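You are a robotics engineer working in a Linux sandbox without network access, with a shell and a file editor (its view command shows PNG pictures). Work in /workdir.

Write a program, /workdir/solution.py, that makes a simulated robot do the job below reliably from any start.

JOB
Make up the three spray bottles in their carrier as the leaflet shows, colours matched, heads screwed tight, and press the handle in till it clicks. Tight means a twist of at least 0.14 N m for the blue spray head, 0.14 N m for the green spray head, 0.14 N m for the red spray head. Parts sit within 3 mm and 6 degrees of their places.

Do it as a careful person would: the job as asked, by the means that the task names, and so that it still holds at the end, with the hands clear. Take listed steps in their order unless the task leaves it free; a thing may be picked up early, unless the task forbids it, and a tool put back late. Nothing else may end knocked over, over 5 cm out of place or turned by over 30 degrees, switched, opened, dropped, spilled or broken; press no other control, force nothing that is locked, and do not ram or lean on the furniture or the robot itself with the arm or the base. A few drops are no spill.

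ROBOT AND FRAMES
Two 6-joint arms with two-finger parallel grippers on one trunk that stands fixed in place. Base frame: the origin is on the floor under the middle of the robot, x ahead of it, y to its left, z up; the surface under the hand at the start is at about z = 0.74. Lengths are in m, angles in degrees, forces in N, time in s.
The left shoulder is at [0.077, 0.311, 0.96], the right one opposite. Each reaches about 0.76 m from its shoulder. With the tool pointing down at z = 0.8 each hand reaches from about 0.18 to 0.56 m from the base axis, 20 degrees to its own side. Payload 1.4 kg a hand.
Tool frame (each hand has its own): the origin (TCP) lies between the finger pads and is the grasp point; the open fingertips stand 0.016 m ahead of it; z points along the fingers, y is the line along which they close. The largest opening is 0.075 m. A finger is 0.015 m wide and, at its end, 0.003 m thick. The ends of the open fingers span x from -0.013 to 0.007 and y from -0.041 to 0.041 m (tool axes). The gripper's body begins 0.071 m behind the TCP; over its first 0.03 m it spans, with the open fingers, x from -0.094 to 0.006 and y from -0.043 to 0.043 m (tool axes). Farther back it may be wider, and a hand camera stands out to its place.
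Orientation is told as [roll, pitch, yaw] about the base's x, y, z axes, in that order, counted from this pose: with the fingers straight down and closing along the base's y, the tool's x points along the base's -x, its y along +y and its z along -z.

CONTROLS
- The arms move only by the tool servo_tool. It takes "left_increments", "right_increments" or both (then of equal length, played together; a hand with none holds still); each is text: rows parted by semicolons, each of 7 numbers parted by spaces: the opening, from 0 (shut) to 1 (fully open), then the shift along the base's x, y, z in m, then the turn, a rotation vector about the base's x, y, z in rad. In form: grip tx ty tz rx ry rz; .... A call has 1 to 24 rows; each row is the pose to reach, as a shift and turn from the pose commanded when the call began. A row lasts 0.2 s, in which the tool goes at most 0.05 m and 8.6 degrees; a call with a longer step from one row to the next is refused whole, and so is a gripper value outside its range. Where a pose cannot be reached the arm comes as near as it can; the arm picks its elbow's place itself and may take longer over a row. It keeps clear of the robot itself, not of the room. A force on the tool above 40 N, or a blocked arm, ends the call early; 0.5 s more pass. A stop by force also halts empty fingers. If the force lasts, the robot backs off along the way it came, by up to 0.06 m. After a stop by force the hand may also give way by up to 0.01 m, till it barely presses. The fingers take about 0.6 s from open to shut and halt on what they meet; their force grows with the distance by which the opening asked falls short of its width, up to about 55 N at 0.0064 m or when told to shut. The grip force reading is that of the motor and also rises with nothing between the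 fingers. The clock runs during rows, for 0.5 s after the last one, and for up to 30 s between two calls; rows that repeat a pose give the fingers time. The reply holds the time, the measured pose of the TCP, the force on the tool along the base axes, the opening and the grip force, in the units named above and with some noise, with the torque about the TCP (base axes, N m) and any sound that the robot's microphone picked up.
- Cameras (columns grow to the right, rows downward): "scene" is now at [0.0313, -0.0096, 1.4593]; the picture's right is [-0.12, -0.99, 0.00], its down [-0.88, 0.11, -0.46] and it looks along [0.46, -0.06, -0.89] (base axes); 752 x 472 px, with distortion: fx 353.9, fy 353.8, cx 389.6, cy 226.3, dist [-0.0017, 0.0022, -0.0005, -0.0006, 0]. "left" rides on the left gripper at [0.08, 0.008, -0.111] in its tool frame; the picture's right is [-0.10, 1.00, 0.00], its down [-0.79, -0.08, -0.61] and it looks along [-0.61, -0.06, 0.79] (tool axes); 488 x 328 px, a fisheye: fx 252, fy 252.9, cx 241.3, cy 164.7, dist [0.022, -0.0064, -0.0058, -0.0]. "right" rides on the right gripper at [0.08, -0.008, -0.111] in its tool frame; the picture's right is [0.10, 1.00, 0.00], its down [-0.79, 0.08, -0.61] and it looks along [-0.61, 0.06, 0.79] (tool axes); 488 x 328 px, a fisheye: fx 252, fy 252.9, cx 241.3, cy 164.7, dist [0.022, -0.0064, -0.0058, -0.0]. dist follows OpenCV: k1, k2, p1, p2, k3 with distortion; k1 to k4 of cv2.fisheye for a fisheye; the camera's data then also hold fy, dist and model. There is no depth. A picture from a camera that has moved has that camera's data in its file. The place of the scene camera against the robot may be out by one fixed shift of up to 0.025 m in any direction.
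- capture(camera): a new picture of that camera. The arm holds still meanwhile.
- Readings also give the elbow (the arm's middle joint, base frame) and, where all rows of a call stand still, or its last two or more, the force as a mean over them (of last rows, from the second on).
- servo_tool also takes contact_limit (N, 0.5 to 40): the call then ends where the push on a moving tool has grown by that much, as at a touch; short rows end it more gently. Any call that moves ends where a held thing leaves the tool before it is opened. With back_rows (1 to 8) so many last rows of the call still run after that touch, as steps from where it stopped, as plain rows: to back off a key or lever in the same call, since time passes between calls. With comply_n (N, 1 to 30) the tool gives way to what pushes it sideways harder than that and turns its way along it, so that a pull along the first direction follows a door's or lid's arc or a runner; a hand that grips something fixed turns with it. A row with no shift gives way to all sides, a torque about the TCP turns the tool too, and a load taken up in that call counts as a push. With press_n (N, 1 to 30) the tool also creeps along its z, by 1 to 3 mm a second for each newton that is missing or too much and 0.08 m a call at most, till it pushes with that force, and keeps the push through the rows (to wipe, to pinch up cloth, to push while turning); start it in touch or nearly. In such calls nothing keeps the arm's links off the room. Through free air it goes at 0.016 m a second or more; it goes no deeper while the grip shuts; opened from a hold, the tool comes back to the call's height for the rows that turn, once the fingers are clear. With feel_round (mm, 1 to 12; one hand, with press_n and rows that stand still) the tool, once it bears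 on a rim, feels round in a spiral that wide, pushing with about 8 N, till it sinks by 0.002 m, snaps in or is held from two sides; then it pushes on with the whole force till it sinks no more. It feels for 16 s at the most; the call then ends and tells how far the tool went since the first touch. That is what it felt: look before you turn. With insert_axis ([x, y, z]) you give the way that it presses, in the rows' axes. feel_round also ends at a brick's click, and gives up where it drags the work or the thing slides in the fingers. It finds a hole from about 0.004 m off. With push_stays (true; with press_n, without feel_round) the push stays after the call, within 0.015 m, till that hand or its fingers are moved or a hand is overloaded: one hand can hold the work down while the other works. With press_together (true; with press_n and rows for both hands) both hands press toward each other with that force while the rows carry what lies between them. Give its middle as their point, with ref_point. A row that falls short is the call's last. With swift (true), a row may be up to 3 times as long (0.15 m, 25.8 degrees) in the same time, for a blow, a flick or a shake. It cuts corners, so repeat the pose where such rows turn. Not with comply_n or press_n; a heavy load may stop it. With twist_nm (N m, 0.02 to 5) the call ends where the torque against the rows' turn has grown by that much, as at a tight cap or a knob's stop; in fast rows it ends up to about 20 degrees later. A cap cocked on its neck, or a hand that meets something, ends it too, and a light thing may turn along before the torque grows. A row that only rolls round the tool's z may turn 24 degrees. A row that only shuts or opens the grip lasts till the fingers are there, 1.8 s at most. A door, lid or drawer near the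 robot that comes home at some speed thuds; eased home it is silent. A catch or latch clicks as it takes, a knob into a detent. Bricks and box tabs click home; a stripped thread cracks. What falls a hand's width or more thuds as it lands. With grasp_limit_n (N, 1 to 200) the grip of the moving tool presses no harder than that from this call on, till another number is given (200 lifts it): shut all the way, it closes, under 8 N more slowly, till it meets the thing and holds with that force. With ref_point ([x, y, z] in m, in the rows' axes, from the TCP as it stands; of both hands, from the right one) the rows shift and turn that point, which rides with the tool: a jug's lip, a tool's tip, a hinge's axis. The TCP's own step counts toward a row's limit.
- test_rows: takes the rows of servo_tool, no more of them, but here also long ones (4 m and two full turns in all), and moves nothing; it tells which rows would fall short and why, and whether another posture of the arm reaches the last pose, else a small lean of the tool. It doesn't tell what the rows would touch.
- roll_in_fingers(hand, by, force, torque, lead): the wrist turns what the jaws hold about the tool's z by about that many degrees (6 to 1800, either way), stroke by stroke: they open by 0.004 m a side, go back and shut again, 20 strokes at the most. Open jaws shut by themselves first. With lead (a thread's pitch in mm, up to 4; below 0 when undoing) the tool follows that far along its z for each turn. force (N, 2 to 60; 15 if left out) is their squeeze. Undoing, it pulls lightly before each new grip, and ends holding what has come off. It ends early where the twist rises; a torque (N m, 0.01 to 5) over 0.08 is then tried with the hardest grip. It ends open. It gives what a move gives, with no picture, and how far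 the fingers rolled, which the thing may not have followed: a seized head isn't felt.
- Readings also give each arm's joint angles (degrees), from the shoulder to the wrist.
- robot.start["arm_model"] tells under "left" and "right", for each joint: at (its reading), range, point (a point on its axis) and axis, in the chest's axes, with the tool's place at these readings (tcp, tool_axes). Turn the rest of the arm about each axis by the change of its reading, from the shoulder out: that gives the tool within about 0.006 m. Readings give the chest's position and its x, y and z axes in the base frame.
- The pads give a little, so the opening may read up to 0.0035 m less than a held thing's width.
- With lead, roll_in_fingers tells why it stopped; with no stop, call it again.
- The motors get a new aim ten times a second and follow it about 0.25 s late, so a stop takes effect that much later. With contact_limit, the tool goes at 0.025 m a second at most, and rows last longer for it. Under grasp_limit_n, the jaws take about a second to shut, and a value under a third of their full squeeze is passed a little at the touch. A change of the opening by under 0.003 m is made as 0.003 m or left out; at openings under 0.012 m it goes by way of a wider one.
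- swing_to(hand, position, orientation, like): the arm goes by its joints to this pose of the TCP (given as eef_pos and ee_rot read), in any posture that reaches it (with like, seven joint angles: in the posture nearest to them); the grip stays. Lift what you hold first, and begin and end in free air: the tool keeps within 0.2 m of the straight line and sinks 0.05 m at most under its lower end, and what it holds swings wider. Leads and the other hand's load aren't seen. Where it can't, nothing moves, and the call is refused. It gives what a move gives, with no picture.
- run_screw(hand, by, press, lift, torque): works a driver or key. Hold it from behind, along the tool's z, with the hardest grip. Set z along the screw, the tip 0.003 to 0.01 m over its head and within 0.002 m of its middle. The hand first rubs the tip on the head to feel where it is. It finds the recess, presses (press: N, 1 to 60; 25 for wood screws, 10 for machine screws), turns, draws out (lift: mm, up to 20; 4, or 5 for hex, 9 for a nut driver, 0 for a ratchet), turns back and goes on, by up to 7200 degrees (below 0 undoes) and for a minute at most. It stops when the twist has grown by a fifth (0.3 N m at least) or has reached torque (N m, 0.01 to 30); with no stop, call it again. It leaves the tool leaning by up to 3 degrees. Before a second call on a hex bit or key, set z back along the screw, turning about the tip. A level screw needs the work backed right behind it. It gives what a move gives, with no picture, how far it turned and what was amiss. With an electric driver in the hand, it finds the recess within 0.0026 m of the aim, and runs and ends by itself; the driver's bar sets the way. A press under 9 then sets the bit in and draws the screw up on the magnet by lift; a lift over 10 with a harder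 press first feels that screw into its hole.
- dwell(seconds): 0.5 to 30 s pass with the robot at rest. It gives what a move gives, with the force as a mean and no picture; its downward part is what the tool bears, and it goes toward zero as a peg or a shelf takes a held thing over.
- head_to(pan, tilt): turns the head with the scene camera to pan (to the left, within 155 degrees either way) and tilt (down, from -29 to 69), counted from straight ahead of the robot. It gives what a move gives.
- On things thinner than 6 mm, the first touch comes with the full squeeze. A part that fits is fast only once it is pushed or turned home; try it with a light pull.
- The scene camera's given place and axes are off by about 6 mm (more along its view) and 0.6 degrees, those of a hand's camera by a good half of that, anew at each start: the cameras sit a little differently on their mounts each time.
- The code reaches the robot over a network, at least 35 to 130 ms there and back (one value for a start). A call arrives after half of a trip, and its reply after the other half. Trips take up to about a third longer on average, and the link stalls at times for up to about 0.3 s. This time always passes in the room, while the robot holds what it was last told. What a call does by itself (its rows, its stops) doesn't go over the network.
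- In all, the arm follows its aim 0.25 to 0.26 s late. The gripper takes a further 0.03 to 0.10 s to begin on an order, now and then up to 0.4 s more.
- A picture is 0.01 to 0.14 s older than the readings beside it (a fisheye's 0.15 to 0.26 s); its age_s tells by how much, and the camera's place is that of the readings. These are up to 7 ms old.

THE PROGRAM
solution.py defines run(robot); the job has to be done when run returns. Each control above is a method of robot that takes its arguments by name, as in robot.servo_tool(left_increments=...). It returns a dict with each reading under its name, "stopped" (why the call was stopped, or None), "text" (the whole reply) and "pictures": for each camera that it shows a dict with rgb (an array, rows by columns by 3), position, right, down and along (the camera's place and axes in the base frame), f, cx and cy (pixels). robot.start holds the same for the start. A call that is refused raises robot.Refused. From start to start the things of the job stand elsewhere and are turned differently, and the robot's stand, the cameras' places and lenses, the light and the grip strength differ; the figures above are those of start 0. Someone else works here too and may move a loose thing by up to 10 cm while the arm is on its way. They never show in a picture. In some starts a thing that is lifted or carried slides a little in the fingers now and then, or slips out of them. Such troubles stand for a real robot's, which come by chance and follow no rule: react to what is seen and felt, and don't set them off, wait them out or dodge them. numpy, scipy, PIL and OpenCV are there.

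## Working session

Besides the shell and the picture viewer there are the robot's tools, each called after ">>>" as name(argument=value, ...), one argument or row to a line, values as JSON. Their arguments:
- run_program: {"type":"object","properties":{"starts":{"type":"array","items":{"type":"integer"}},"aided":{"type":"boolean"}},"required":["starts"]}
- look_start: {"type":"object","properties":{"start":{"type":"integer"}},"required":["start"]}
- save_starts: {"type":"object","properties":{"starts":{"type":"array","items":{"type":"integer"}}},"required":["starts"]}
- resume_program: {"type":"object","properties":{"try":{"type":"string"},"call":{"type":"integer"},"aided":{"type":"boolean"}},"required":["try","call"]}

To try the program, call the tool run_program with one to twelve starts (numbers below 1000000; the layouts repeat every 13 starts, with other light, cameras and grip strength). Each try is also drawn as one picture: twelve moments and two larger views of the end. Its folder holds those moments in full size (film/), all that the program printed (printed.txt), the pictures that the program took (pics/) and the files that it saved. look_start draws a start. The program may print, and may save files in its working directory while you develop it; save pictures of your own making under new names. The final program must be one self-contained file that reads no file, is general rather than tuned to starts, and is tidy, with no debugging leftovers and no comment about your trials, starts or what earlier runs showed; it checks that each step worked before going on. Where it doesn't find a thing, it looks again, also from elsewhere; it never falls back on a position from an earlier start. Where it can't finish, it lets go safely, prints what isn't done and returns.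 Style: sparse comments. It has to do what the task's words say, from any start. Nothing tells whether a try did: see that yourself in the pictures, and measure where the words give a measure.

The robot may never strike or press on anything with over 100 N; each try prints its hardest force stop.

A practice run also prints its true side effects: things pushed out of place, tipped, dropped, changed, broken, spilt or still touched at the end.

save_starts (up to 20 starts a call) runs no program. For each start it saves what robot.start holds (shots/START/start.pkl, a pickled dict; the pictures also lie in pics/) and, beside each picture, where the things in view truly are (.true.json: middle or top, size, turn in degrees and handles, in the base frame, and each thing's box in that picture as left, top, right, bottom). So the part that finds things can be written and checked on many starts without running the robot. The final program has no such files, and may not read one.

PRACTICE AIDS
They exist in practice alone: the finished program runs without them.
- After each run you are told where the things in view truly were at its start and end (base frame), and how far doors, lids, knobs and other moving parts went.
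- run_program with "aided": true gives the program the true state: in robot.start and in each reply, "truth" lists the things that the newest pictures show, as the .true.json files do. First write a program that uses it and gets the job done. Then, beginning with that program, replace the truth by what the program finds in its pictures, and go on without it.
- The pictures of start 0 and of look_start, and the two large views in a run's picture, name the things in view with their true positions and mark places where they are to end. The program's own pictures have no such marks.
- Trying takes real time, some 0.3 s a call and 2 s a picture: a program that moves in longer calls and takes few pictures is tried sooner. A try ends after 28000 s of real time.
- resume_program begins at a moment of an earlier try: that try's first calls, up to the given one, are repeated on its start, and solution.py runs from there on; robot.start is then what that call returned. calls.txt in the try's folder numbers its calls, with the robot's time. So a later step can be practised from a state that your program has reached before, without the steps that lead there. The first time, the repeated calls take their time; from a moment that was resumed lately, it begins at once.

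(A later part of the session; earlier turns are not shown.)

View /workdir/v/a.png

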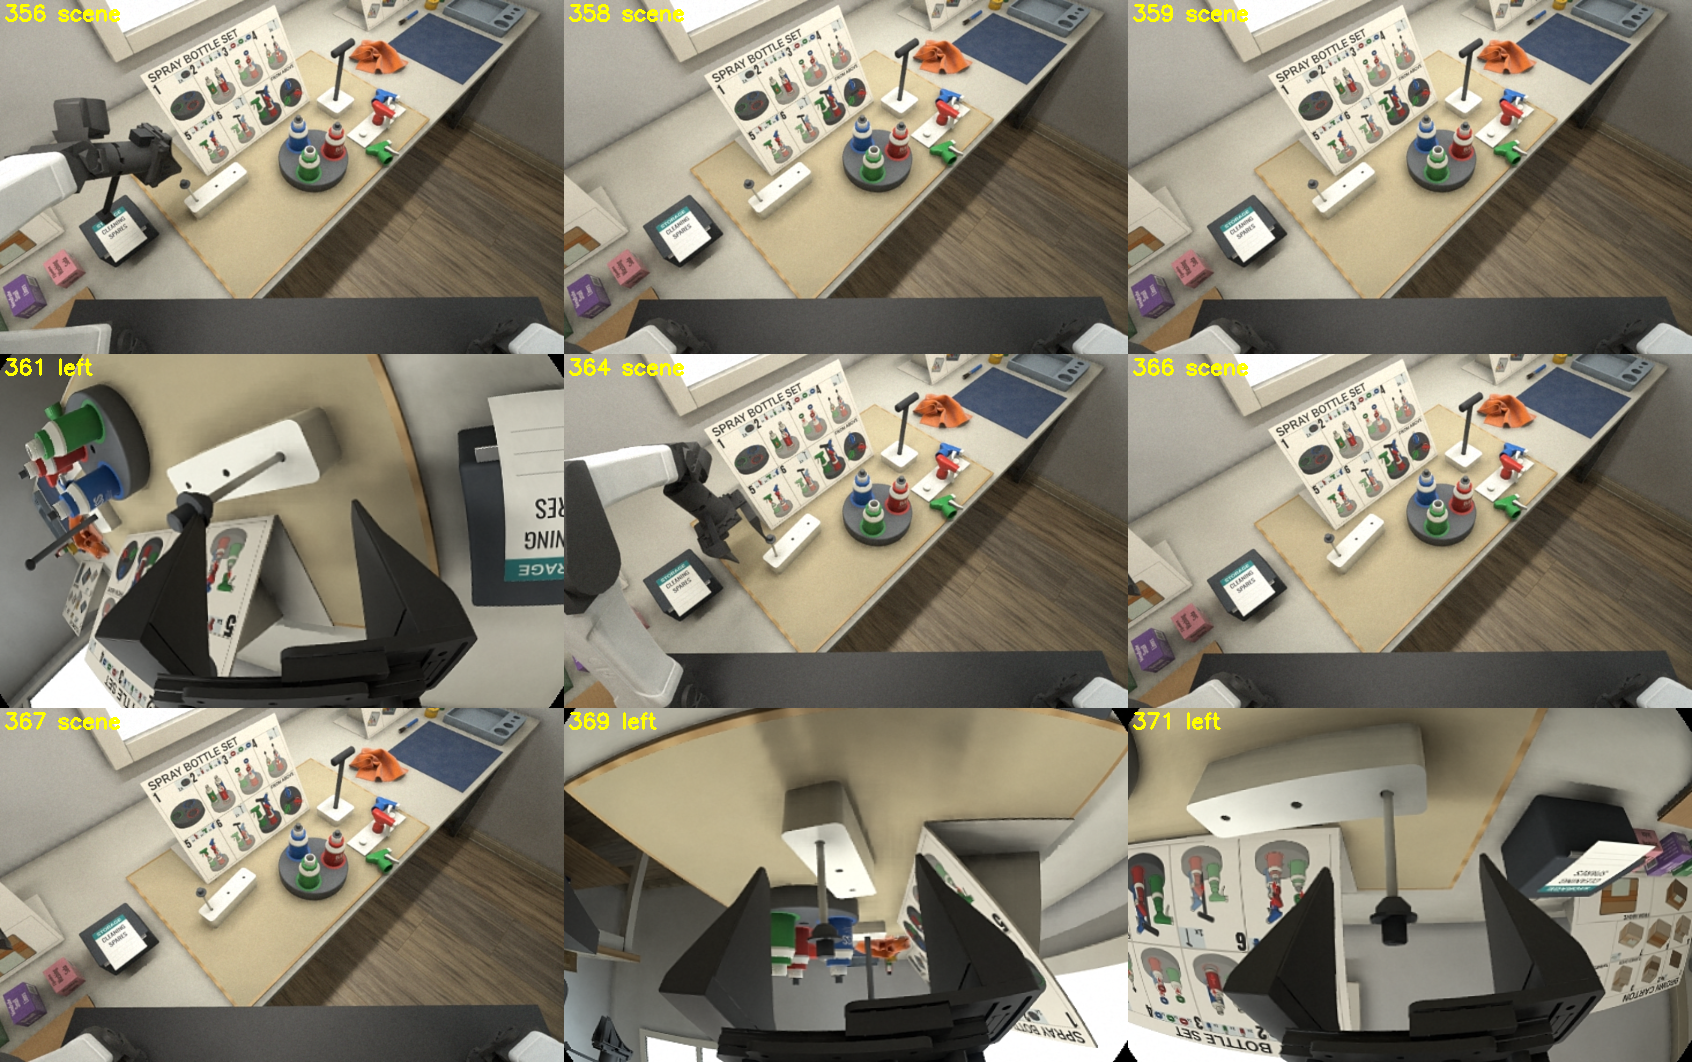

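```bash
cd /workdir/dev; ls; ls src; wc -l src/*; ls ../runs | tail -20
```

```text
build.sh
drops.py
dv.py
e1.py
e2.py
e3.py
e4.py
e5.py
e_.py
ed.py
edit1.py
edit2.py
edit3.py
err.py
err_004_start1.pkl
err_004_start2.pkl
err_004_start3.pkl
ev.py
fr2.py
fric.py
fv.py
fv2.py
gn.py
kfit.py
kfit2.py
kid.py
kin0.py
l1.txt
l2.txt
lay.py
lint.py
lm.py
mk.sh
ortho.py
p1.py
q1.py
q10.py
q11.py
q12.py
q2.py
q3.py
q4.py
q5.py
q6.py
q7.py
q8.py
q9.py
rb1.pkl
rb2.pkl
resume
resume.json
resume.pkl
rs.py
s1.py
s2.py
s3.py
sfm.py
shapefit.py
shapefit2.py
sight_028_start2.pkl
sight_028_start5.pkl
sol.py
src
src_032
src_036
src_037
src_042
src_046
src_048
src_049
src_050
src_051
src_052
st.py
t1.py
t10.py
t11.py
t12.py
t13.py
t2.py
t3.py
t4.py
t5.py
t6.py
t7.py
t8.py
t9.py
tr.py
u1.py
u2.py
u3.py
u4.py
u5.py
u6.py
u7.py
u8.py
u9.py
util.py
w1.py
w2.py
w3.py
w4.py
w5.py
w6.py
w7.py
w8.py
w9.py
why.py
why2.py
wrap.py
x1.py
x10.py
x11.py
x12.py
x13.py
x14.py
x15.py
x16.py
x17.py
x2.py
x3.py
x4.py
x5.py
x6.py
x7.py
x8.py
x9.py
x_base.py
y1.py
y2.py
y3.py
y4.py
y5.py
y6.py
y7.py
z1.py
z2.py
z3.py
10_geometry.py
20_shapes.py
30_arms.py
40_vision.py
50_planning.py
55_grasps.py
60_cell.py
70_survey.py
80_handling.py
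90_job.py
   129 src/10_geometry.py
   176 src/20_shapes.py
   181 src/30_arms.py
   497 src/40_vision.py
   161 src/50_planning.py
   332 src/55_grasps.py
   270 src/60_cell.py
   305 src/70_survey.py
   236 src/80_handling.py
   424 src/90_job.py
  2711 total
052_start116
052_start126
052_start91
052_start92
052_start93
052_start96
052_start98
052_start99
053_start101
053_start104
053_start105
053_start106
053_start107
053_start109
053_start114
053_start120
053_start121
053_start129
053_start139
053_start97
```

```bash
cd /workdir/dev; cat src/30_arms.py
```

```text
# ---------------------------------------------------------------- arms

JOINT_LOW = np.array([-148, -88, 2, -88, 2, -118.])
JOINT_HIGH = np.array([173, 118, 175, 88, 178, 118.])
UPPER_ARM, FOREARM, ELBOW_BEND = .264, math.hypot(.245, .06), math.atan2(.06, .245)
WRIST_TO_TCP = shift(.044, 0, .1663)
LINK_MASSES = ((1, 1.4, (0, 0, .132)), (2, 1.0, (.1225, 0, .03)), (3, .45, (0, 0, -.037)),
               (4, .4, (0, 0, -.02)), (5, .75, (-.036, 0, -.0863)))
SAG = np.array([0, .032, -.007, .381, .206, 0])  # degrees per N m that the readings miss
STIFFNESS = np.array([280, 280, 280, 14, 12, 12.]) * DEG
PLAY = np.array([.115, .03, 0, 0, 0, 0])
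LEAD = PLAY + [.04, .12, .1, .27, .3, .29]  # how far a moving joint trails its aim
FULL_OPENING = .075


def finger_balls():
    balls = []
    for z, low, high, thick, count in ((14.5, -6, 7, 3, 3), (10, -9.5, 7.5, 3.6, 4), (5, -13, 8, 4.4, 4),
                                       (0, -17, 8, 5, 5), (-6, -23, 8, 6.5, 5), (-13, -29, 9, 9, 5),
                                       (-21, -37, 9, 11.5, 5), (-30, -47, 10, 16, 4), (-41, -60, 10, 22, 4),
                                       (-53, -82, 10, 29, 4), (-64, -98, 10, 33, 4)):
        balls += [(x, thick / 2, z, thick / 2) for x in np.linspace(low + thick / 2, high - thick / 2, count)]
    return np.array(balls) * MM


FINGER = finger_balls()
PALM = np.array([(x, y, -80, 18) for x in (-82, -58, -32, -7) for y in (-31, 0, 31)]
                + [(-44, 0, z, 36) for z in (-105, -135, -165, -190)]
                + [(20, 0, -90, 12), (40, 0, -100, 12), (60, 0, -110, 13), (89, 0, -122, 18)]
                + [(89 + x, y, z - 122, 10) for x, z in ((1, 9), (9, -1), (-1, -9), (-9, 1)) for y in (-13, 13)]) * MM
LINK_BALLS = {3: np.array([(0, 0, 0, 45), (0, 0, -40, 42), (42, 0, -74, 36), (35, 0, -30, 36)]) * MM,
              2: np.array([(x, 0, 60 * min(1, x / 60), 42) for x in (0, 40, 80, 120, 160, 200)]) * MM,
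              1: np.array([(0, 0, z, 45) for z in (60, 110, 160, 210)]) * MM}


HAND = np.vstack([FINGER, FINGER * [1, -1, 1, 1], PALM])
JAW_SIDE = np.r_[np.ones(len(FINGER)), -np.ones(len(FINGER)), np.zeros(len(PALM))]


def hand_balls(opening):
    """Balls (x, y, z, radius) that fill the gripper."""
    return HAND + np.asarray(opening)[..., None, None] * JAW_SIDE[:, None] * [0, .5, 0, 0]


def moved(pose, balls):
    centres = apply(pose, balls[..., :3])
    return np.concatenate([centres, np.broadcast_to(balls[..., 3:], centres.shape[:-1] + (1,))], -1)


def read_pose(reply, side):
    pose = shift(*reply[side + '_eef_pos'])
    pose[:3, :3] = Rotation.from_euler('xyz', reply[side + '_ee_rot'], degrees=True).as_matrix()
    return pose @ DOWN


def picture_pose(picture):
    pose = shift(*picture['position'])
    pose[:3, :3] = Rotation.from_matrix(np.c_[picture['right'], picture['down'], picture['along']]).as_matrix()
    return pose


class Arm:
    """Kinematics of one arm. Joint values are the true ones unless they are called readings."""

    ERRORS = np.r_[.3, .5, .5, 4, 4, 4, np.full(3, .02), spread(5, .4)]

    def __init__(self, side, start):
        self.side, self.sign = side, 1 if side == 'right' else -1
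        self.base = np.array([.06, -.3 * self.sign, .96])
        self.errors = np.zeros(15)  # joint offsets, shift of the base, camera mount
        self.given_mount = inv(read_pose(start, side)) @ picture_pose(start['pictures'][side])
        self.command = read_pose(start, side)
        self.opening = start[side + '_opening']
        self.jaws = self.opening
        self.held, self.hold = None, None  # the thing in the fingers and its pose in the tool's frame
        self.grasp, self.mishaps = None, 0
        self.lag = np.zeros(6)
        self.way = np.zeros(6)
        self.refused = []  # joint values at which the controller would not go on
        self.play = np.zeros(6)
        self.readings = self.solve(self.command, self.base)
        self.update(start)

    def update(self, reply):
        readings = self.solve(read_pose(reply, self.side), self.base)
        self.play = np.clip(self.play + self.readings - readings, -PLAY, PLAY)
        self.readings = readings
        self.opening = reply[self.side + '_opening']
        self.force = np.array(reply.get(self.side + '_mean force', reply[self.side + '_force']))
        self.torque = np.array(reply[self.side + '_ft_torque'])

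    def anchor(self):
        """Takes the pose at which the free arm has come to rest as the measure of its command."""
        self.lag = LEAD * self.way
        self.command = self.links(self.readings + self.play + self.lag, self.base)[5]

    def links(self, q, base=None):
        q = np.moveaxis(q, -1, 0)
        steps = (shift(*(self.base + self.errors[6:9] if base is None else base)) @ rz(self.sign * q[0]),
                 shift(.02) @ ry(q[1]), shift(z=UPPER_ARM) @ ry(q[2] - 90), shift(.245, 0, .06) @ ry(q[3] - 90),
                 shift(z=-.074) @ rx(-self.sign * (q[4] - 90)), rz(-self.sign * q[5]) @ DOWN @ WRIST_TO_TCP)
        frames = [steps[0]]
        for step in steps[1:]:
            frames.append(frames[-1] @ step)
        return frames

    def tool(self, q):
        return self.links(q)[5]

    def solve(self, pose, base=None):
        """Joint values for tool poses; not a number where the arm is too short."""
        wrist = pose @ inv(WRIST_TO_TCP)
        place = wrist[..., :3, 3] - (self.base + self.errors[6:9] if base is None else base)
        heading = bearing(place)
        m = rz(-heading) @ wrist @ DOWN
        pitch = np.arctan2(m[..., 0, 2], m[..., 2, 2])
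        out = np.hypot(place[..., 0], place[..., 1]) - .02 + .074 * np.sin(pitch)
        up = place[..., 2] + .074 * np.cos(pitch)
        with np.errstate(invalid='ignore'):
            elbow = np.arccos((out ** 2 + up ** 2 - UPPER_ARM ** 2 - FOREARM ** 2) / (2 * UPPER_ARM * FOREARM))
        q1 = np.arctan2(out, up) - np.arctan2(FOREARM * np.sin(elbow), UPPER_ARM + FOREARM * np.cos(elbow))
        q2 = elbow + ELBOW_BEND
        q4 = math.pi / 2 + self.sign * np.arcsin(np.clip(m[..., 1, 2], -1, 1))
        q5 = -self.sign * np.arctan2(m[..., 1, 0], m[..., 1, 1])
        return np.stack([self.sign * heading * DEG, q1, q2, pitch + math.pi - q1 - q2, q4, q5], -1) / DEG

    def freedom(self, q):
        """Degrees left to the nearest joint limit, awkward wrist, straight elbow or tight fold."""
        readings = q - self.errors[:6]
        low = np.maximum(JOINT_LOW, [-75, -48, 27, -88, 15, -118])
        high = np.minimum(JOINT_HIGH, [100, 118, 175, 88, 165, 118])
        out = UPPER_ARM * np.sin(q[..., 1] * DEG) + FOREARM * np.sin((q[..., 1] + q[..., 2]) * DEG - ELBOW_BEND)
        to_limit = np.minimum(readings - low, high - readings).min(-1)
        return np.nan_to_num(np.minimum(to_limit, (out - .06) / .003), nan=-99)

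    def axes(self, q):
        frames = self.links(q)
        ways = [frames[0][:3, 2] * self.sign, frames[1][:3, 1], frames[2][:3, 1], frames[3][:3, 1],
                frames[4][:3, 0] * -self.sign, frames[5][:3, 2] * self.sign]
        return np.array(ways), np.array([frames[i][:3, 3] for i in (0, 1, 2, 3, 4, 4)]), frames

    def levers(self, q, point):
        """Joint torques for each unit of force and of torque at a point of the tool."""
        ways, places, frames = self.axes(q)
        return np.c_[np.cross(ways, apply(frames[5], point) - places), ways]

    def sag(self, q):
        ways, places, frames = self.axes(q)
        torque = np.zeros(6)
        for link, mass, centre in LINK_MASSES:
            lever = apply(frames[link], np.array(centre)) - places
            torque += 9.81 * mass * (lever[:, 0] * ways[:, 1] - lever[:, 1] * ways[:, 0]) * (np.arange(6) <= link)
        return SAG * torque

    def readings_for(self, q):
        return q - self.errors[:6] - self.sag(q - self.errors[:6])

    @property
    def q(self):
        return self.readings + self.play + self.errors[:6] + self.sag(self.readings)

    @property
    def pose(self):
        return self.tool(self.q)

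    @property
    def mount(self):
        return self.given_mount @ pose_of(self.errors[9:])

    def balls(self, q, opening):
        frames = self.links(q)
        return np.concatenate([moved(frames[5], hand_balls(opening))]
                              + [moved(frames[link], balls) for link, balls in LINK_BALLS.items()], -2)


def padded(balls):
    """An arm's balls with the room that the controller keeps round its links."""
    rank = np.arange(balls.shape[-2]) - len(HAND)
    return balls + np.outer((rank >= 0) & (rank < sum(map(len, LINK_BALLS.values()))), [0, 0, 0, .018])
```

```bash
cd /workdir/dev; cat src/70_survey.py
```

```text
# ---------------------------------------------------------------- finding things

def marks(thing, count=10):
    """Some points spread over a thing."""
    skin = thing.shape.skin
    return apply(thing.pose, skin[np.linspace(0, len(skin) - 1, count).astype(int)] * .8 + thing.shape.centre * .2)


class Survey(Cell):
    """Finds the bench, the carrier and the parts, and keeps track of them."""

    def __init__(self, robot):
        super().__init__(robot)
        self.overview, self.carrier_moved = None, False
        self.carrier = Thing('carrier', 'carrier', CARRIER)
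        self.bottles, self.heads, self.rings = (
            {colour: Thing(f'{word} {kind}', kind, build(colour), colour) for colour, word in COLOURS.items()}
            for kind, build in (('bottle', bottle_shape), ('head', head_shape), ('ring', ring_shape)))
        self.tubes = [Thing(f'dip tube {i + 1}', 'tube', TUBE, DARK) for i in range(3)]
        self.handle = Thing('handle', 'handle', HANDLE, DARK)
        self.feeder = Thing('label feeder', 'fixture', FEEDER)
        self.coloured = [*self.bottles.values(), *self.heads.values(), *self.rings.values()]
        self.fixtures = [Thing(name, 'fixture', Shape(*pieces, step=6)) for name, pieces in FIXTURES.items()]
        self.fixtures += [Thing(name, 'fixture', Shape((UNKNOWN, corners), step=500))
                          for name, corners in SURROUNDINGS.items()]
        self.parts = [*self.coloured, *self.tubes, self.handle]
        self.stands = [fixture for fixture in self.fixtures if fixture.name.endswith('stand')]
        self.things += [self.carrier, *self.parts, self.feeder, *self.fixtures]

    def on_bench(self, place):
        depth, across, _ = apply(inv(self.bench), place)[0]
        return -.36 < depth < .27 and -.62 < across < .6 and (depth < .075 or abs(across - .03) > .2)

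    def first_look(self):
        for arm in self.arms:
            stop = self.follow(arm, np.array([arm.q, np.r_[arm.q[0], PARK[1:4], arm.q[4:]], PARK]), rest=0)
            if stop:
                raise Trouble(f'the {arm.side} arm could not draw back: {stop}')
        for pan, tilt in (HEAD_AIM, (0, 48), (-15, 56), (15, 56), (0, 64)):
            self.call('head_to', pan=pan, tilt=tilt)
            self.call('dwell', seconds=.5)
            self.scene_error = np.eye(4)
            view = self.snap()
            guess = detect_carrier(self.carrier, view, [])
            if guess and guess.score > .6:
                level = shift(*guess.pose[:3, 3]) @ rz(bearing(guess.pose[:3, 0]))
                pose = fit([Guess(self.carrier, level, spread(30, (.01, .01, 5)))], [view], [], .01)[0].pose
                self.scene_error = shift(z=BOARD_TOP - pose[2, 3])
                self.carrier.pose, view.pose = self.scene_error @ pose, self.scene_error @ view.pose
                if self.find_bench(view):
                    return view
        raise Trouble('the carrier and its bench were not found')

    def find_bench(self, view):
        guess = detect_bench(view, self.carrier)
        self.set_bench(guess.pose)
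        self.feeder.pose = self.bench @ FEEDER_PLACE
        feeder = Guess(self.feeder, self.feeder.pose, spread((40, 40, 1), (.1, .1, 3)))
        fit([feeder], [view], self.known(), .08)
        if feeder.score > .45:
            self.note(feeder)
        return guess.score > .5

    def set_bench(self, pose):
        self.bench = shift(*pose[:2, 3], BOARD_TOP) @ rz(bearing(pose[:3, 0]))
        for fixture in self.fixtures:
            fixture.pose = self.bench
        for rod, place in zip([*self.tubes, self.handle], [*TUBE_PLACES, HANDLE_PLACE]):
            rod.pose = self.bench @ place

    def refine_bench(self, views):
        guess = Guess(Thing('bench', 'fixture', BENCH), self.bench, spread((8, 8, 1), (.1, .1, 1.5)))
        fit([guess], views, self.known(*self.fixtures), 0, (12, 9, 6, 4, 3, 2))
        if guess.borne_out:
            self.set_bench(guess.pose)

    def calibrate_arms(self):
        """Learns how far each arm's readings are off, from views of the carrier. Returns the views if they agree."""
        sightings, middle = [], self.carrier.pose[:3, 3] + [0, 0, .04]
        for arm in self.arms:
            q = viewpoints(arm, middle, (.22, .28, .36))
            q = q[self.gap_at(arm, q, FULL_OPENING, cap=.06) > .055]
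            for goal in telling_views(arm, q, self.carrier.pose, 14):
                self.go(arm, goal, margins=(.05, .035))
                view = self.snap(arm)
                guess = detect_carrier(self.carrier, view, self.known())
                if guess and guess.score > .6:
                    sightings.append((arm, arm.readings + arm.play, view, guess))
            self.go(arm, PARK, rest=0, margins=(.05, .035))
        misses, self.carrier.pose = calibrate(sightings, self.carrier.pose)
        for arm, readings, view, _ in sightings:
            view.pose = arm.tool(readings + arm.sag(readings) + arm.errors[:6]) @ arm.mount
        agreed = [sum(miss < 6 for miss, seen in zip(misses, sightings) if seen[0] is arm) for arm in self.arms]
        return [view for _, _, view, _ in sightings] if min(agreed) >= 10 else []

    def align_scene(self):
        view = self.snap()
        guess = detect_carrier(self.carrier, view, [])
        if not guess or guess.score < .6:
            return False
        frame = self.carrier.pose @ shift(z=.04)
        level = shift(*guess.pose[:3, 3]) @ rz(bearing(guess.pose[:3, 0]))
        pose = fit([Guess(self.carrier, level, spread(30, (.01, .01, 5)))], [view], [], .01)[0].pose
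        change = self.carrier.pose @ inv(pose)
        if norm(apply(change, frame[:3, 3])[0] - frame[:3, 3]) > .03:
            return False
        self.scene_error, view.pose = change @ self.scene_error, change @ view.pose
        self.find_bench(view)
        self.scan(view)
        return True

    def outline(self, thing, view):
        return Outline(view, thing.shape, thing.pose, [(t.shape, t.pose) for t in self.known(thing)])

    def missing(self, thing, view):
        outline = self.outline(thing, view)
        return outline.share > .5 and outline.match(.006)[0] < .35

    def scan(self, view):
        """Follows the loose coloured parts in a view of the whole bench, and seeks those that are missing."""
        self.overview, loose = view, [t for t in self.coloured if t.seat is None and not self.holder(t)]
        for thing in loose:
            if thing.pose is not None and self.missing(thing, view):
                thing.lose()
        for thing in loose:
            if thing.pose is None:
                guesses = filter(self.plausible, detect(thing, view, self.known(), self.on_bench))
                thing.pose = next((g.pose for g in guesses if (norm(thing.refuted - g.pose[:3, 3]) > .02).all()), None)

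    def plausible(self, guess):
        solid = [t for t in self.resting(guess.thing, self.carrier, *self.carrier.load, *self.stands)
                 if t.name not in (*FLOORS, 'rack') and (guess.score < .7 or t.colour in (None, guess.thing.colour))]
        return (guess.score > (.58 if guess.thing.kind == 'tube' else .45) and guess.support > 15
                and self.on_bench(apply(guess.pose, guess.thing.shape.centre)[0])
                and clearance(moved(guess.pose, skin_balls(guess.thing)), solid) > -.009)

    def prepare(self):
        for _ in range(3):
            self.scan(self.first_look())
            views = self.calibrate_arms()
            if views and self.align_scene():
                return self.refine_bench(views[::2])
            for thing in self.things[1:]:
                thing.pose = None
        raise Trouble('the arms could not be calibrated')

    def refresh(self):
        """Draws the arms back and follows up on whatever has been moved."""
        self.park(*self.arms)
        view = self.snap()
        self.check_carrier(view)
        self.check_stands(view)
        self.scan(view)
        if self.carrier_moved:
            self.measure_carrier()

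    def check_carrier(self, view):
        outline = self.outline(self.carrier, view)
        if outline.share > .1 and outline.match(.008)[0] < .55 * outline.trust:
            self.track_carrier(view)

    def pushed_to(self, thing, view):
        """The best guess at the carrier or a stand that may have been pushed along the board."""
        old, middle, found, guesses = thing.pose, thing.centre, [], []
        for turn in shift(*middle) @ rz(np.arange(-60, 61, 10)) @ shift(*-middle):
            riders = [(t.shape, turn @ t.pose) for t in thing.load]
            score, offset = Outline(view, thing.shape, turn @ old, riders).match(.12)
            place = on_level(view, view.pixels(middle[None])[0] + offset, middle[2])
            found.append((score, shift(*(place - middle)) @ turn @ old))
        for _, pose in sorted(found, key=lambda item: -item[0])[:4]:
            thing.move(pose)
            guess = Guess(thing, pose, spread((20, 20, 1), (.1, .1, 8)), shift(*thing.centre[:2], pose[2, 3]))
            guesses += fit([guess], [view], self.known(), .012, (7, 5, 4, 3, 2, 2))
        thing.move(old)
        return max(guesses, key=lambda guess: guess.score)

    def track_carrier(self, view):
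        guess = self.pushed_to(self.carrier, view)
        if guess.score > .45:
            self.carrier_moved |= norm(twist_of(inv(self.carrier.pose) @ guess.pose) / spread(8, 8)) > 1
            self.note(guess)

    def check_stands(self, view):
        for stand in self.stands:
            outline = self.outline(stand, view)
            if outline.share > .5 and outline.match(.008)[0] < .3 * outline.trust:
                guess = self.pushed_to(stand, view)
                if guess.score > .5:
                    self.move_stand(stand, guess.pose)

    def move_stand(self, stand, pose):
        """Notes a stand's new pose, and with it those of the rods that are or were in it."""
        def carried(place):
            inside = place is not None and lean(place) < 15 and clearance(as_balls(place[None, :3, 3]), [stand]) < 0
            return pose @ inv(stand.pose) @ place if inside else place

        for rod in (*self.tubes, self.handle):
            rod.pose, rod.rested, rod.lost = carried(rod.pose), [*map(carried, rod.rested)], [*map(carried, rod.lost)]
        stand.pose = pose

    def measure_carrier(self):
        guess = Guess(self.carrier, self.carrier.pose, spread((10, 10, 2), (.3, .3, 8)))
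        fit([guess], self.close_views(self.carrier), self.known(), .012, (9, 7, 5, 4, 3, 2, 2))
        if not guess.borne_out:
            raise Trouble('the carrier is not where it was')
        self.note(guess)
        self.carrier_moved = False

    def views_of(self, points, skipped, nearest):
        arm, views = min(self.arms, key=lambda arm: norm(points.mean(0) - arm.base) + bool(arm.held)), []
        self.park(self.other(arm))
        for _ in range(2):
            views += filter(None, [self.look(arm, points, views, skipped, nearest=nearest)])
        return views

    def close_views(self, thing, *also):
        """Two views of a thing, and of what else is to show with it."""
        points = np.vstack([marks(thing), *(marks(other, 5) for other in also)])
        views = self.views_of(points, [thing, *also], 1.6 * thing.shape.radius)
        if not views:
            raise Trouble(f'the {thing.name} cannot be seen')
        return views

    def resting_guess(self, thing, pose):
        sigma = RESTS[thing.kind][1] if thing.kind in RESTS else spread((20, 20, 6), (5, 5, 8))
        return Guess(thing, pose, sigma, shift(*apply(pose, thing.shape.centre)[0]))

    def sight(self, thing, views, place, *poses):
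        """The best guess at a loose part near a place in close views, if there is a good one."""
        def near(spot):
            return norm((spot - place)[:2]) < .15 and self.on_bench(spot)

        def best_of_these(guesses):
            return max(filter(self.plausible, guesses), key=lambda guess: guess.score, default=None)

        known, rod = self.known(), thing.kind in RODS
        poses += () if rod else tuple(guess.pose for guess in detect(thing, views[0], known, near)[:4])
        best = best_of_these(fit([self.resting_guess(thing, pose)], views, known, radius, (7, 5, 4, 3, 2, 2))[0]
                             for pose, radius in product(poses, (.015, .007, .003) if rod else (.015,)))
        if (not best or best.score < .6 + .1 * rod) and len(views) == 2:
            every = [*views, self.overview] if rod else views
            rough = detect_rod(thing, every, known, place) if rod else detect_leaning(thing, views, known, near)
            rival = best_of_these(polish(thing, rough, every, known)[:3])
            convincing = rival and (rival.evidence > 4.5 if rod else rival.score > .58)
            if convincing and (not best or rival.score > best.score + .08):
                best = rival
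        return right_way_round(best, views, known) if best and thing.kind == 'bottle' and lean(best.pose) > 30 else best

    def search(self, thing, hints):
        """Looks for a part with the hands' cameras: where it was lost, where its like shows, and all over the bench."""
        last = apply(thing.lost[0], thing.shape.centre)[0] if thing.lost else self.carrier.centre
        view, below = self.overview, np.r_[last[:2], BOARD_TOP + .03]
        if thing.kind in RODS:
            spots = [apply(pose, thing.shape.centre)[0] for pose in detect_rod(thing, [view], self.known(), below)[:1]]
        else:
            spots = [on_level(view, pixel, below[2]) for pixel, _ in patches(thing, view, self.known(), self.on_bench)]
        spread_out = apply(self.bench, box((-.15, .05), (-.42, -.2, 0, .2, .42), (.02,)))
        tried = []
        for group in ([below], spots, spread_out):
            for place in sorted(group, key=lambda spot: norm(spot - last)):
                if all(norm(place - earlier) > .05 for earlier in tried):
                    tried.append(place)
                    views = self.views_of(place + box((-.07, .07), (-.07, .07), (0,)), [], .18 + thing.shape.radius / 2)
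                    guess = views and self.sight(thing, views, place, *hints)
                    if guess:
                        return self.note(guess)
        raise NoWay(f'the {thing.name} was not found')

    def find(self, thing, hints):
        """Seeks a lost part, and keeps the hands clear of where it may still stand."""
        for pose in thing.rested[-1:] or thing.lost[:1]:
            asides = (0, -.025, .025) if thing.kind in RODS and lean(pose) < 15 else (0,)
            hints += tuple(shift(*grid(asides, asides)) @ pose)
        self.unseen = [Thing('unseen', 'fixture', thing.shape, pose=pose) for pose in hints]
        if thing.rested:
            hints += tuple(thing.lost[:1])
        else:
            height = min(.15, thing.shape.corners[:, 2].max() + .008) / MM
            layer = Shape((UNKNOWN, box((-260, 200), (-550, 550), (0, height))), step=500)
            self.unseen.append(Thing('unseen', 'fixture', layer, pose=self.bench))
        try:
            self.search(thing, hints)
        finally:
            self.unseen = []

    def locate(self, thing, *hints):
        """Measures a resting part and its neighbours in two close views, which it returns. Hints are likely poses."""
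        if thing.pose is None:
            self.find(thing, hints)
        views = self.views_of(marks(thing), [thing], 1.6 * thing.shape.radius)
        guess = views and self.sight(thing, views, thing.centre, thing.pose)
        if not guess:
            thing.refuted = np.vstack([thing.refuted, thing.pose[:3, 3]])
            thing.lose()
            raise Trouble(f'the {thing.name} is not where it was')
        self.note(guess)
        thing.lost, thing.refuted = [], thing.refuted[:0]
        for other in self.resting(thing):
            if other in (*self.parts, self.feeder) and other.seat is None and norm(other.centre - thing.centre) < .2:
                guess = fit([self.resting_guess(other, other.pose)], views, self.known(), .012)[0]
                if guess.score > .55 and guess.support > 60:
                    self.note(guess)
        return views
```

```bash
cd /workdir/dev; cat s2.py; cat rs.py; cat wrap.py; cat mk.sh build.sh; diff -r src src_052
```

```text
from w1 import *
import glob,os,sys
np.set_printoptions(precision=1,suppress=True,linewidth=200)
for d in sorted(glob.glob('/workdir/runs/05[013]*')):
    run=os.path.basename(d);st,L=calls(run);j=restore(cks(run)[0],st0);s=run
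    for a in j.arms:
        Q=np.array([r[a.side+'_joint angles'] for _,_,r in L if 't' in r])
        s+='  %s err %s max4 %.1f min4 %.1f'%(a.side[0],a.errors[3:6],Q[:,4].max(),Q[:,4].min())
    print(s)
import sys,pickle,json
run,n=sys.argv[1],int(sys.argv[2]);f=open(f'/workdir/runs/{run}/ck.pkl','rb');ck=None
while True:
    try: c=pickle.load(f)
    except Exception: break
    if c['n']<=n and (ck is None or c['n']>ck['n']): ck=c
pickle.dump(ck,open(f'/workdir/dev/resume/{run}_{ck["n"]}.pkl','wb'));print(run,'call',ck['n'],'t',ck['t'],ck['step'])


# ======== development wrapper ========
import os, pickle, time, json, traceback, glob, functools
np.set_printoptions(precision=1, suppress=True, linewidth=220)
cv2.setNumThreads(1)
class Tap:
    def __init__(s, robot):
        s.rb = robot; s.start = robot.start; s.Refused = robot.Refused; s.n = 0; s.truth = {}; s.f = open('calls.pkl', 'wb'); s.last = None; s.t = 0; s.state = robot.start
        pickle.dump(robot.start, s.f)
    def __getattr__(s, name):
        def call(**k):
            s.n += 1
            r = getattr(s.rb, name)(**k)
            for t in r.get('truth') or []: s.truth[t['name'] + (str(t['centre']) if 'tube' in t['name'] else '')] = t
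            s.last = r
            if 't' in r: s.t = r['t']; s.state = r
            small = {a: b for a, b in r.items() if a not in ('text', 'pictures')}
            small['pictures'] = {c: {a: (cv2.imencode('.png', b)[1] if a == 'rgb' else b) for a, b in p.items()} for c, p in r.get('pictures', {}).items()}
            pickle.dump((name, k, small), s.f); s.f.flush()
            odd = {a: b for a, b in r.items() if b and not a.startswith(('left_', 'right_', 'chest', 'head pan')) and a not in ('t', 'truth', 'pictures', 'text') and 'allow' not in a}
            if odd: log('!!', name, str(odd)[:300])
            return r
        return call
class Stop(BaseException): pass
STOP = lambda job: False
plain_run = run
TAP = None; JOB = None; LOG = None; DEPTH = [0]; CKS = [None, 0]; FITS = None
def log(*a): print('%4d %6.1f' % (TAP.n, TAP.t), ' ' * DEPTH[0], *a, file=LOG, flush=True)
def show(x):
    if isinstance(x, Arm): return x.side[0].upper()
    if isinstance(x, Thing): return x.name
    if isinstance(x, (list, tuple)): return '(' + ','.join(filter(None, map(show, x))) + ')' if len(x) < 6 else ''
    if isinstance(x, (float, np.floating)): return '%.3g' % x
    if isinstance(x, (str, int, np.integer, bool, np.bool_)): return str(x)
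    return ''
def mmdeg(t): return np.r_[t[:3] * 1e3, t[3:] / DEG]
def trace(cls, name, after=None):
    f = getattr(cls, name)
    def g(self, *a, **k):
        if after is None: log(name, *filter(None, map(show, a)))
        DEPTH[0] += 1
        try: r = f(self, *a, **k)
        finally: DEPTH[0] -= 1
        if after: log(name, after(self, a, k, r))
        return r
    setattr(cls, name, g)
def gdesc(thing, i):
    G = GRASPS[thing.kind]; p = G.poses[i]; return 'w%.0f t%.0f' % (G.width[i] * 1e3, math.degrees(math.acos(-p[2, 2])) * (1 if p[2, 0] <= 0 else -1))
def instrument():
    for n in 'refresh locate search pick drag hand_over put_down insert let_go press_handle haul set_down measure_carrier recover free_hands'.split(): trace(Job, n)
    trace(Job, 'close_in', lambda s, a, k, r: '%s %s open %.1f' % (show(a[:2]), gdesc(a[1], a[2]), a[0].opening * 1e3))
    trace(Job, 'slide', lambda s, a, k, r: '%s miss %s F %s %s' % (show(a[0]), mmdeg(np.r_[a[0].pose[:3, 3] - a[1][:3, 3], twist_of(a[0].pose @ inv(a[1]))[3:]]), a[0].force, 'CL' if 'contact_limit' in k else '') + (' part %s' % ((a[0].held.pose[:3, 3] - (a[1] @ a[0].hold)[:3, 3]) * 1e3) if a[0].held else ''))
    trace(Job, 'check_seated', lambda s, a, k, r: '%s %s' % (r, None if a[0].pose is None else mmdeg(twist_of(inv(turned_like(seat_pose(a[0], a[1]), a[0].pose)) @ a[0].pose))))
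    trace(Job, 'tow', lambda s, a, k, r: '%s F %s' % (show(a[0]), a[0].force))
    trace(Job, 'track_carrier', lambda s, a, k, r: str(s.carrier_moved))
    trace(Job, 'set_jaws', lambda s, a, k, r: '%s open %.1f' % (show(a), a[0].opening * 1e3))
    trace(Job, 'sight', lambda s, a, k, r: r and '%.2f/%d at %s lean %.0f' % (r.score, r.support, apply(r.pose, r.thing.shape.centre)[0] * 1e3, lean(r.pose)))
    trace(Job, 'withdraw', lambda s, a, k, r: '%s %s F %s' % (show(a[0]), mmdeg(twist_of(inv(a[1]) @ a[0].pose)), a[0].force))
    trace(Job, 'stroke', lambda s, a, k, r: '%s %s %s' % (show(a), r, k))
    trace(Job, 'inspect', lambda s, a, k, r: '%s off %.1f' % (mmdeg(twist_of(inv(WELLS[a[0].colour] @ shift(z=.117)) @ r))[:3], s.off_outward(a[0])) if a[0].kind == 'head' else mmdeg(twist_of(r)))
    trace(Job, 'look', lambda s, a, k, r: show(a[0]) + (' NONE' if r is None else ' %s' % ((r.pose[:3, 3] - a[1].mean(0)) * 100).round()))
    trace(Plan, 'pick', lambda s, a, k, r: show(r) + (' ' + gdesc(s.thing, r[2]) if r[0] < np.inf else '') + str(k))
    def checkpoint(name):
        f = getattr(Job, name)
        def g(self, *a):
            pickle.dump(dict(save(self, name), trouble=True) if name == 'recover' else save(self, name), CKS[0]); CKS[0].flush(); log('=====', name, *map(show, a))
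            if STOP(self): raise Stop()
            return f(self, *a)
        setattr(Job, name, g)
    for n in 'advance screw_on point_outward press_handle recover haul'.split(): checkpoint(n)
    snap = Job.snap
    def snapped(self, arm=None):
        v = snap(self, arm); v.call = TAP.n; v.balls = np.vstack([e.balls(e.q, e.opening) for e in self.arms]); return v
    Job.snap = snapped
    plain = globals()['fit']
    def fitted(guesses, views, things, *a, **k):
        r = plain(guesses, views, things, *a, **k)
        import sys; who = sys._getframe(1).f_code.co_name
        if who in ('<listcomp>', '<genexpr>'): who = sys._getframe(2).f_code.co_name.replace('best_of_these', 'sight')
        if not who.startswith(('detect', 'polish')):
            pickle.dump(dict(n=TAP.n, who=who, guesses=[(g.thing.name, g.start, g.pose, g.sigma, g.anchor, g.score) for g in guesses], args=(a, k), views=[(v.call, v.pose, v.noise, v.balls.astype(np.float32)) for v in views], things={t.name: t.pose for t in things}, tubed=[t.name for t in things if t.kind == 'bottle' and len(t.shape.shades) > 5]), FITS); FITS.flush()
            log('fit', who, ' | '.join('%s %.2f/%d %s' % (g.thing.name, g.score, g.support, mmdeg(np.r_[(apply(g.pose, g.thing.shape.centre) - apply(g.start, g.thing.shape.centre))[0], twist_of(g.pose @ inv(g.start))[3:]])) for g in guesses))
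        return r
    globals()['fit'] = fitted
BASE = {k: len(g.poses) for k, g in GRASPS.items()}
GA = 'poses closed width opening cost firm'.split()
def save(job, k):
    name = lambda t: t and t.name
    return dict(step=k, n=TAP.n, t=TAP.t, key=TAP.state['left_eef_pos'] + TAP.state['right_eef_pos'], bench=job.bench, scene=job.scene_error, heard=job.heard, failed=[(t.name, p, a.side, g) for t, p, a, g in job.failed],
                arms=[{**{a: getattr(arm, a) for a in 'errors given_mount command opening jaws hold grasp lag way play refused readings force torque'.split()}, 'held': name(arm.held)} for arm in job.arms],
                things={t.name: (t.pose, name(t.seat), [r.name for r in t.riders]) for t in job.things}, extra={t.name: (t.turned, t.stalls, t.tight) for t in job.things}, lost={t.name: (list(t.lost), t.refuted, list(t.rested)) for t in job.things}, added={k: [getattr(g, a)[BASE[k]:] for a in GA] for k, g in GRASPS.items()})
def restore(ck, first):
    class R: start = first
    job = Job(R); by = {t.name: t for t in job.things}
    job.bench, job.scene_error, job.heard = ck['bench'], ck['scene'], ck['heard']
    for arm, d in zip(job.arms, ck['arms']): arm.__dict__.update(d); arm.held = by.get(d['held'])
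    for k, vs in ck.get('added', {}).items():
        n0 = (GRASPS[k].cost < IMPROVISED_COST).sum()
        for a, v in zip('poses closed width opening cost firm'.split(), vs): setattr(GRASPS[k], a, np.concatenate([getattr(GRASPS[k], a)[:n0], v]))
    for n, p in ck.get('last', {}).items(): by[n].lost = [] if p is None else [shift(*p - by[n].shape.centre)]
    for n, p in ck.get('lost', {}).items(): by[n].lost, by[n].refuted, by[n].rested = p
    if 'feeder' in ck['things']: del ck['things']['feeder']; ck['extra'].pop('feeder'); job.feeder.pose = job.bench @ FEEDER_PLACE
    by['cloth'].pose = job.bench
    for n, (pose, seat, riders) in ck['things'].items():
        t = by[n]; t.pose, t.seat, t.riders = pose, by.get(seat), [by[r] for r in riders]
        if t.kind == 'tube' and seat: t.seat.shape = bottle_shape(t.seat.colour, True)
    job.failed = [(by[t], p, job.arms[a == 'right'], g) for t, p, a, g in ck.get('failed', [])]
    for n, e in ck.get('extra', {}).items(): by[n].turned, by[n].stalls, by[n].tight = e
    return job
def halt(self):
    import sys
    if not isinstance(sys.exc_info()[1], Stop): FREE(self)
FREE = Job.free_hands; Job.free_hands = halt
def run(robot):
    global TAP, JOB, LOG, FITS
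    TAP = Tap(robot); LOG = open('log.txt', 'w'); FITS = open('fits.pkl', 'wb'); instrument(); t0 = time.time(); first = 0
    res = robot.start.get('t', 1) != 0
    cks = CKS[0] = open('ck.pkl', 'wb')
    try:
        if res:
            ck = min((pickle.load(open(f, 'rb')) for f in glob.glob('/workdir/dev/resume/*.pkl')), key=lambda c: abs(c['t'] - robot.start.get('t', c['t'])) + 1e3 * norm(np.array(c['key']) - (robot.start['left_eef_pos'] + robot.start['right_eef_pos']))); log('resume', ck['n'], ck['t'], robot.start.get('t')); job = restore(ck, pickle.load(open('/workdir/shots/0/start.pkl', 'rb'))); job.robot = TAP; TAP.n = ck['n']; TAP.t = ck['t']
            TAP.state = dict(left_eef_pos=ck['key'][:3], right_eef_pos=ck['key'][3:])
            if 'experiment' in globals(): experiment(job)
            else:
                if 'trouble' in ck: job.recover()
                todo = job.stages; done = lambda t: t.func.__name__ == 'fit_tube' and any(x.seat is t.args[0] for x in job.tubes) or t.func.__name__ == 'complete' and t.args[0].seat and t.args[0].kind in ('bottle', 'ring')
                job.stages = lambda: ([t for t in ts if not done(t)] for ts in todo())
                job.make_up(); job.free_hands(); print('undone', job.undone())
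        elif 'experiment' in globals():
            job = Job(TAP); job.prepare(); experiment(job)
        else: plain_run(TAP)
    except Stop: print('STOP')
    except Exception: print(traceback.format_exc()[-900:])
    print(TAP.n, 'calls, t %.0f, real %.0f, cpu %.0f' % (TAP.t, time.time() - t0, time.process_time()))
_print = print
def print(*a, **k):
    _print(*a, **k)
    if 'file' not in k and LOG: log('PRINT', *a)
#!/bin/bash
cd /workdir && dev/build.sh && (cat dev/sol.py dev/wrap.py; echo "STOP = lambda job: ${1:-False}") > solution.py && python -c "import solution" && rm -rf __pycache__
#!/bin/bash
cd /workdir && cat dev/src/[0-9]*.py > dev/sol.py
diff -r src/60_cell.py src_052/60_cell.py
25,26d24
<         self.eyes = []  # where the hands have looked from since a step last worked
<         self.vain_eyes = []  # those of them that belong to failed steps
254d251
<         cost += sum(unit(eyes - middle) @ unit(eye - middle) > math.cos(20 * DEG) for eye in self.vain_eyes)
266d262
<                             self.eyes.append((arm.pose @ arm.mount)[:3, 3])
diff -r src/70_survey.py src_052/70_survey.py
154d153
<         self.check_stands(view)
164,169c163,167
<     def pushed_to(self, thing, view):
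<         """The best guess at the carrier or a stand that may have been pushed along the board."""
<         old, middle, found, guesses = thing.pose, thing.centre, [], []
<         for turn in shift(*middle) @ rz(np.arange(-60, 61, 10)) @ shift(*-middle):
<             riders = [(t.shape, turn @ t.pose) for t in thing.load]
<             score, offset = Outline(view, thing.shape, turn @ old, riders).match(.12)
---
>     def track_carrier(self, view):
>         carrier, old, middle, found, guesses = self.carrier, self.carrier.pose, self.carrier.centre, [], []
>         for turn in old @ rz(np.arange(-60, 61, 10)) @ inv(old):
>             riders = [(t.shape, turn @ t.pose) for t in carrier.load]
>             score, offset = Outline(view, CARRIER, turn @ old, riders).match(.12)
173,174c171,172
<             thing.move(pose)
<             guess = Guess(thing, pose, spread((20, 20, 1), (.1, .1, 8)), shift(*thing.centre[:2], pose[2, 3]))
---
>             carrier.move(pose)
>             guess = Guess(carrier, pose, spread((20, 20, 1), (.1, .1, 8)))
176,201c174,176
<         thing.move(old)
<         return max(guesses, key=lambda guess: guess.score)
< 
<     def track_carrier(self, view):
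<         guess = self.pushed_to(self.carrier, view)
<         if guess.score > .45:
<             self.carrier_moved |= norm(twist_of(inv(self.carrier.pose) @ guess.pose) / spread(8, 8)) > 1
<             self.note(guess)
< 
<     def check_stands(self, view):
<         for stand in self.stands:
<             outline = self.outline(stand, view)
<             if outline.share > .5 and outline.match(.008)[0] < .3 * outline.trust:
<                 guess = self.pushed_to(stand, view)
<                 if guess.score > .5:
<                     self.move_stand(stand, guess.pose)
< 
<     def move_stand(self, stand, pose):
<         """Notes a stand's new pose, and with it those of the rods that are or were in it."""
<         def carried(place):
<             inside = place is not None and lean(place) < 15 and clearance(as_balls(place[None, :3, 3]), [stand]) < 0
<             return pose @ inv(stand.pose) @ place if inside else place
< 
<         for rod in (*self.tubes, self.handle):
<             rod.pose, rod.rested, rod.lost = carried(rod.pose), [*map(carried, rod.rested)], [*map(carried, rod.lost)]
<         stand.pose = pose
---
>         best = max(guesses, key=lambda guess: guess.score)
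>         carrier.move(best.pose if best.score > .45 else old)
>         self.carrier_moved |= norm(twist_of(inv(old) @ carrier.pose) / spread(8, 8)) > 1
260c235,238
<         tried = []
---
>         tried, height = [], min(.15, thing.shape.corners[:, 2].max() + .008) / MM
>         if not thing.rested:
>             layer = Shape((UNKNOWN, box((-260, 200), (-550, 550), (0, height))), step=500)
>             self.unseen = [Thing('unseen', 'fixture', layer, pose=self.bench)]
271,287d248
<     def find(self, thing, hints):
<         """Seeks a lost part, and keeps the hands clear of where it may still stand."""
<         for pose in thing.rested[-1:] or thing.lost[:1]:
<             asides = (0, -.025, .025) if thing.kind in RODS and lean(pose) < 15 else (0,)
<             hints += tuple(shift(*grid(asides, asides)) @ pose)
<         self.unseen = [Thing('unseen', 'fixture', thing.shape, pose=pose) for pose in hints]
<         if thing.rested:
<             hints += tuple(thing.lost[:1])
<         else:
<             height = min(.15, thing.shape.corners[:, 2].max() + .008) / MM
<             layer = Shape((UNKNOWN, box((-260, 200), (-550, 550), (0, height))), step=500)
<             self.unseen.append(Thing('unseen', 'fixture', layer, pose=self.bench))
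<         try:
<             self.search(thing, hints)
<         finally:
<             self.unseen = []
< 
291c252,255
<             self.find(thing, hints)
---
>             try:
>                 self.search(thing, [*hints, *thing.rested[-1:], *thing.lost[:1]])
>             finally:
>                 self.unseen = []
diff -r src/90_job.py src_052/90_job.py
344d343
<                 self.eyes, self.vain_eyes = [], []
347c346
<                 self.troubles, self.vain_eyes = self.troubles + 1, list(self.eyes)
---
>                 self.troubles += 1
```

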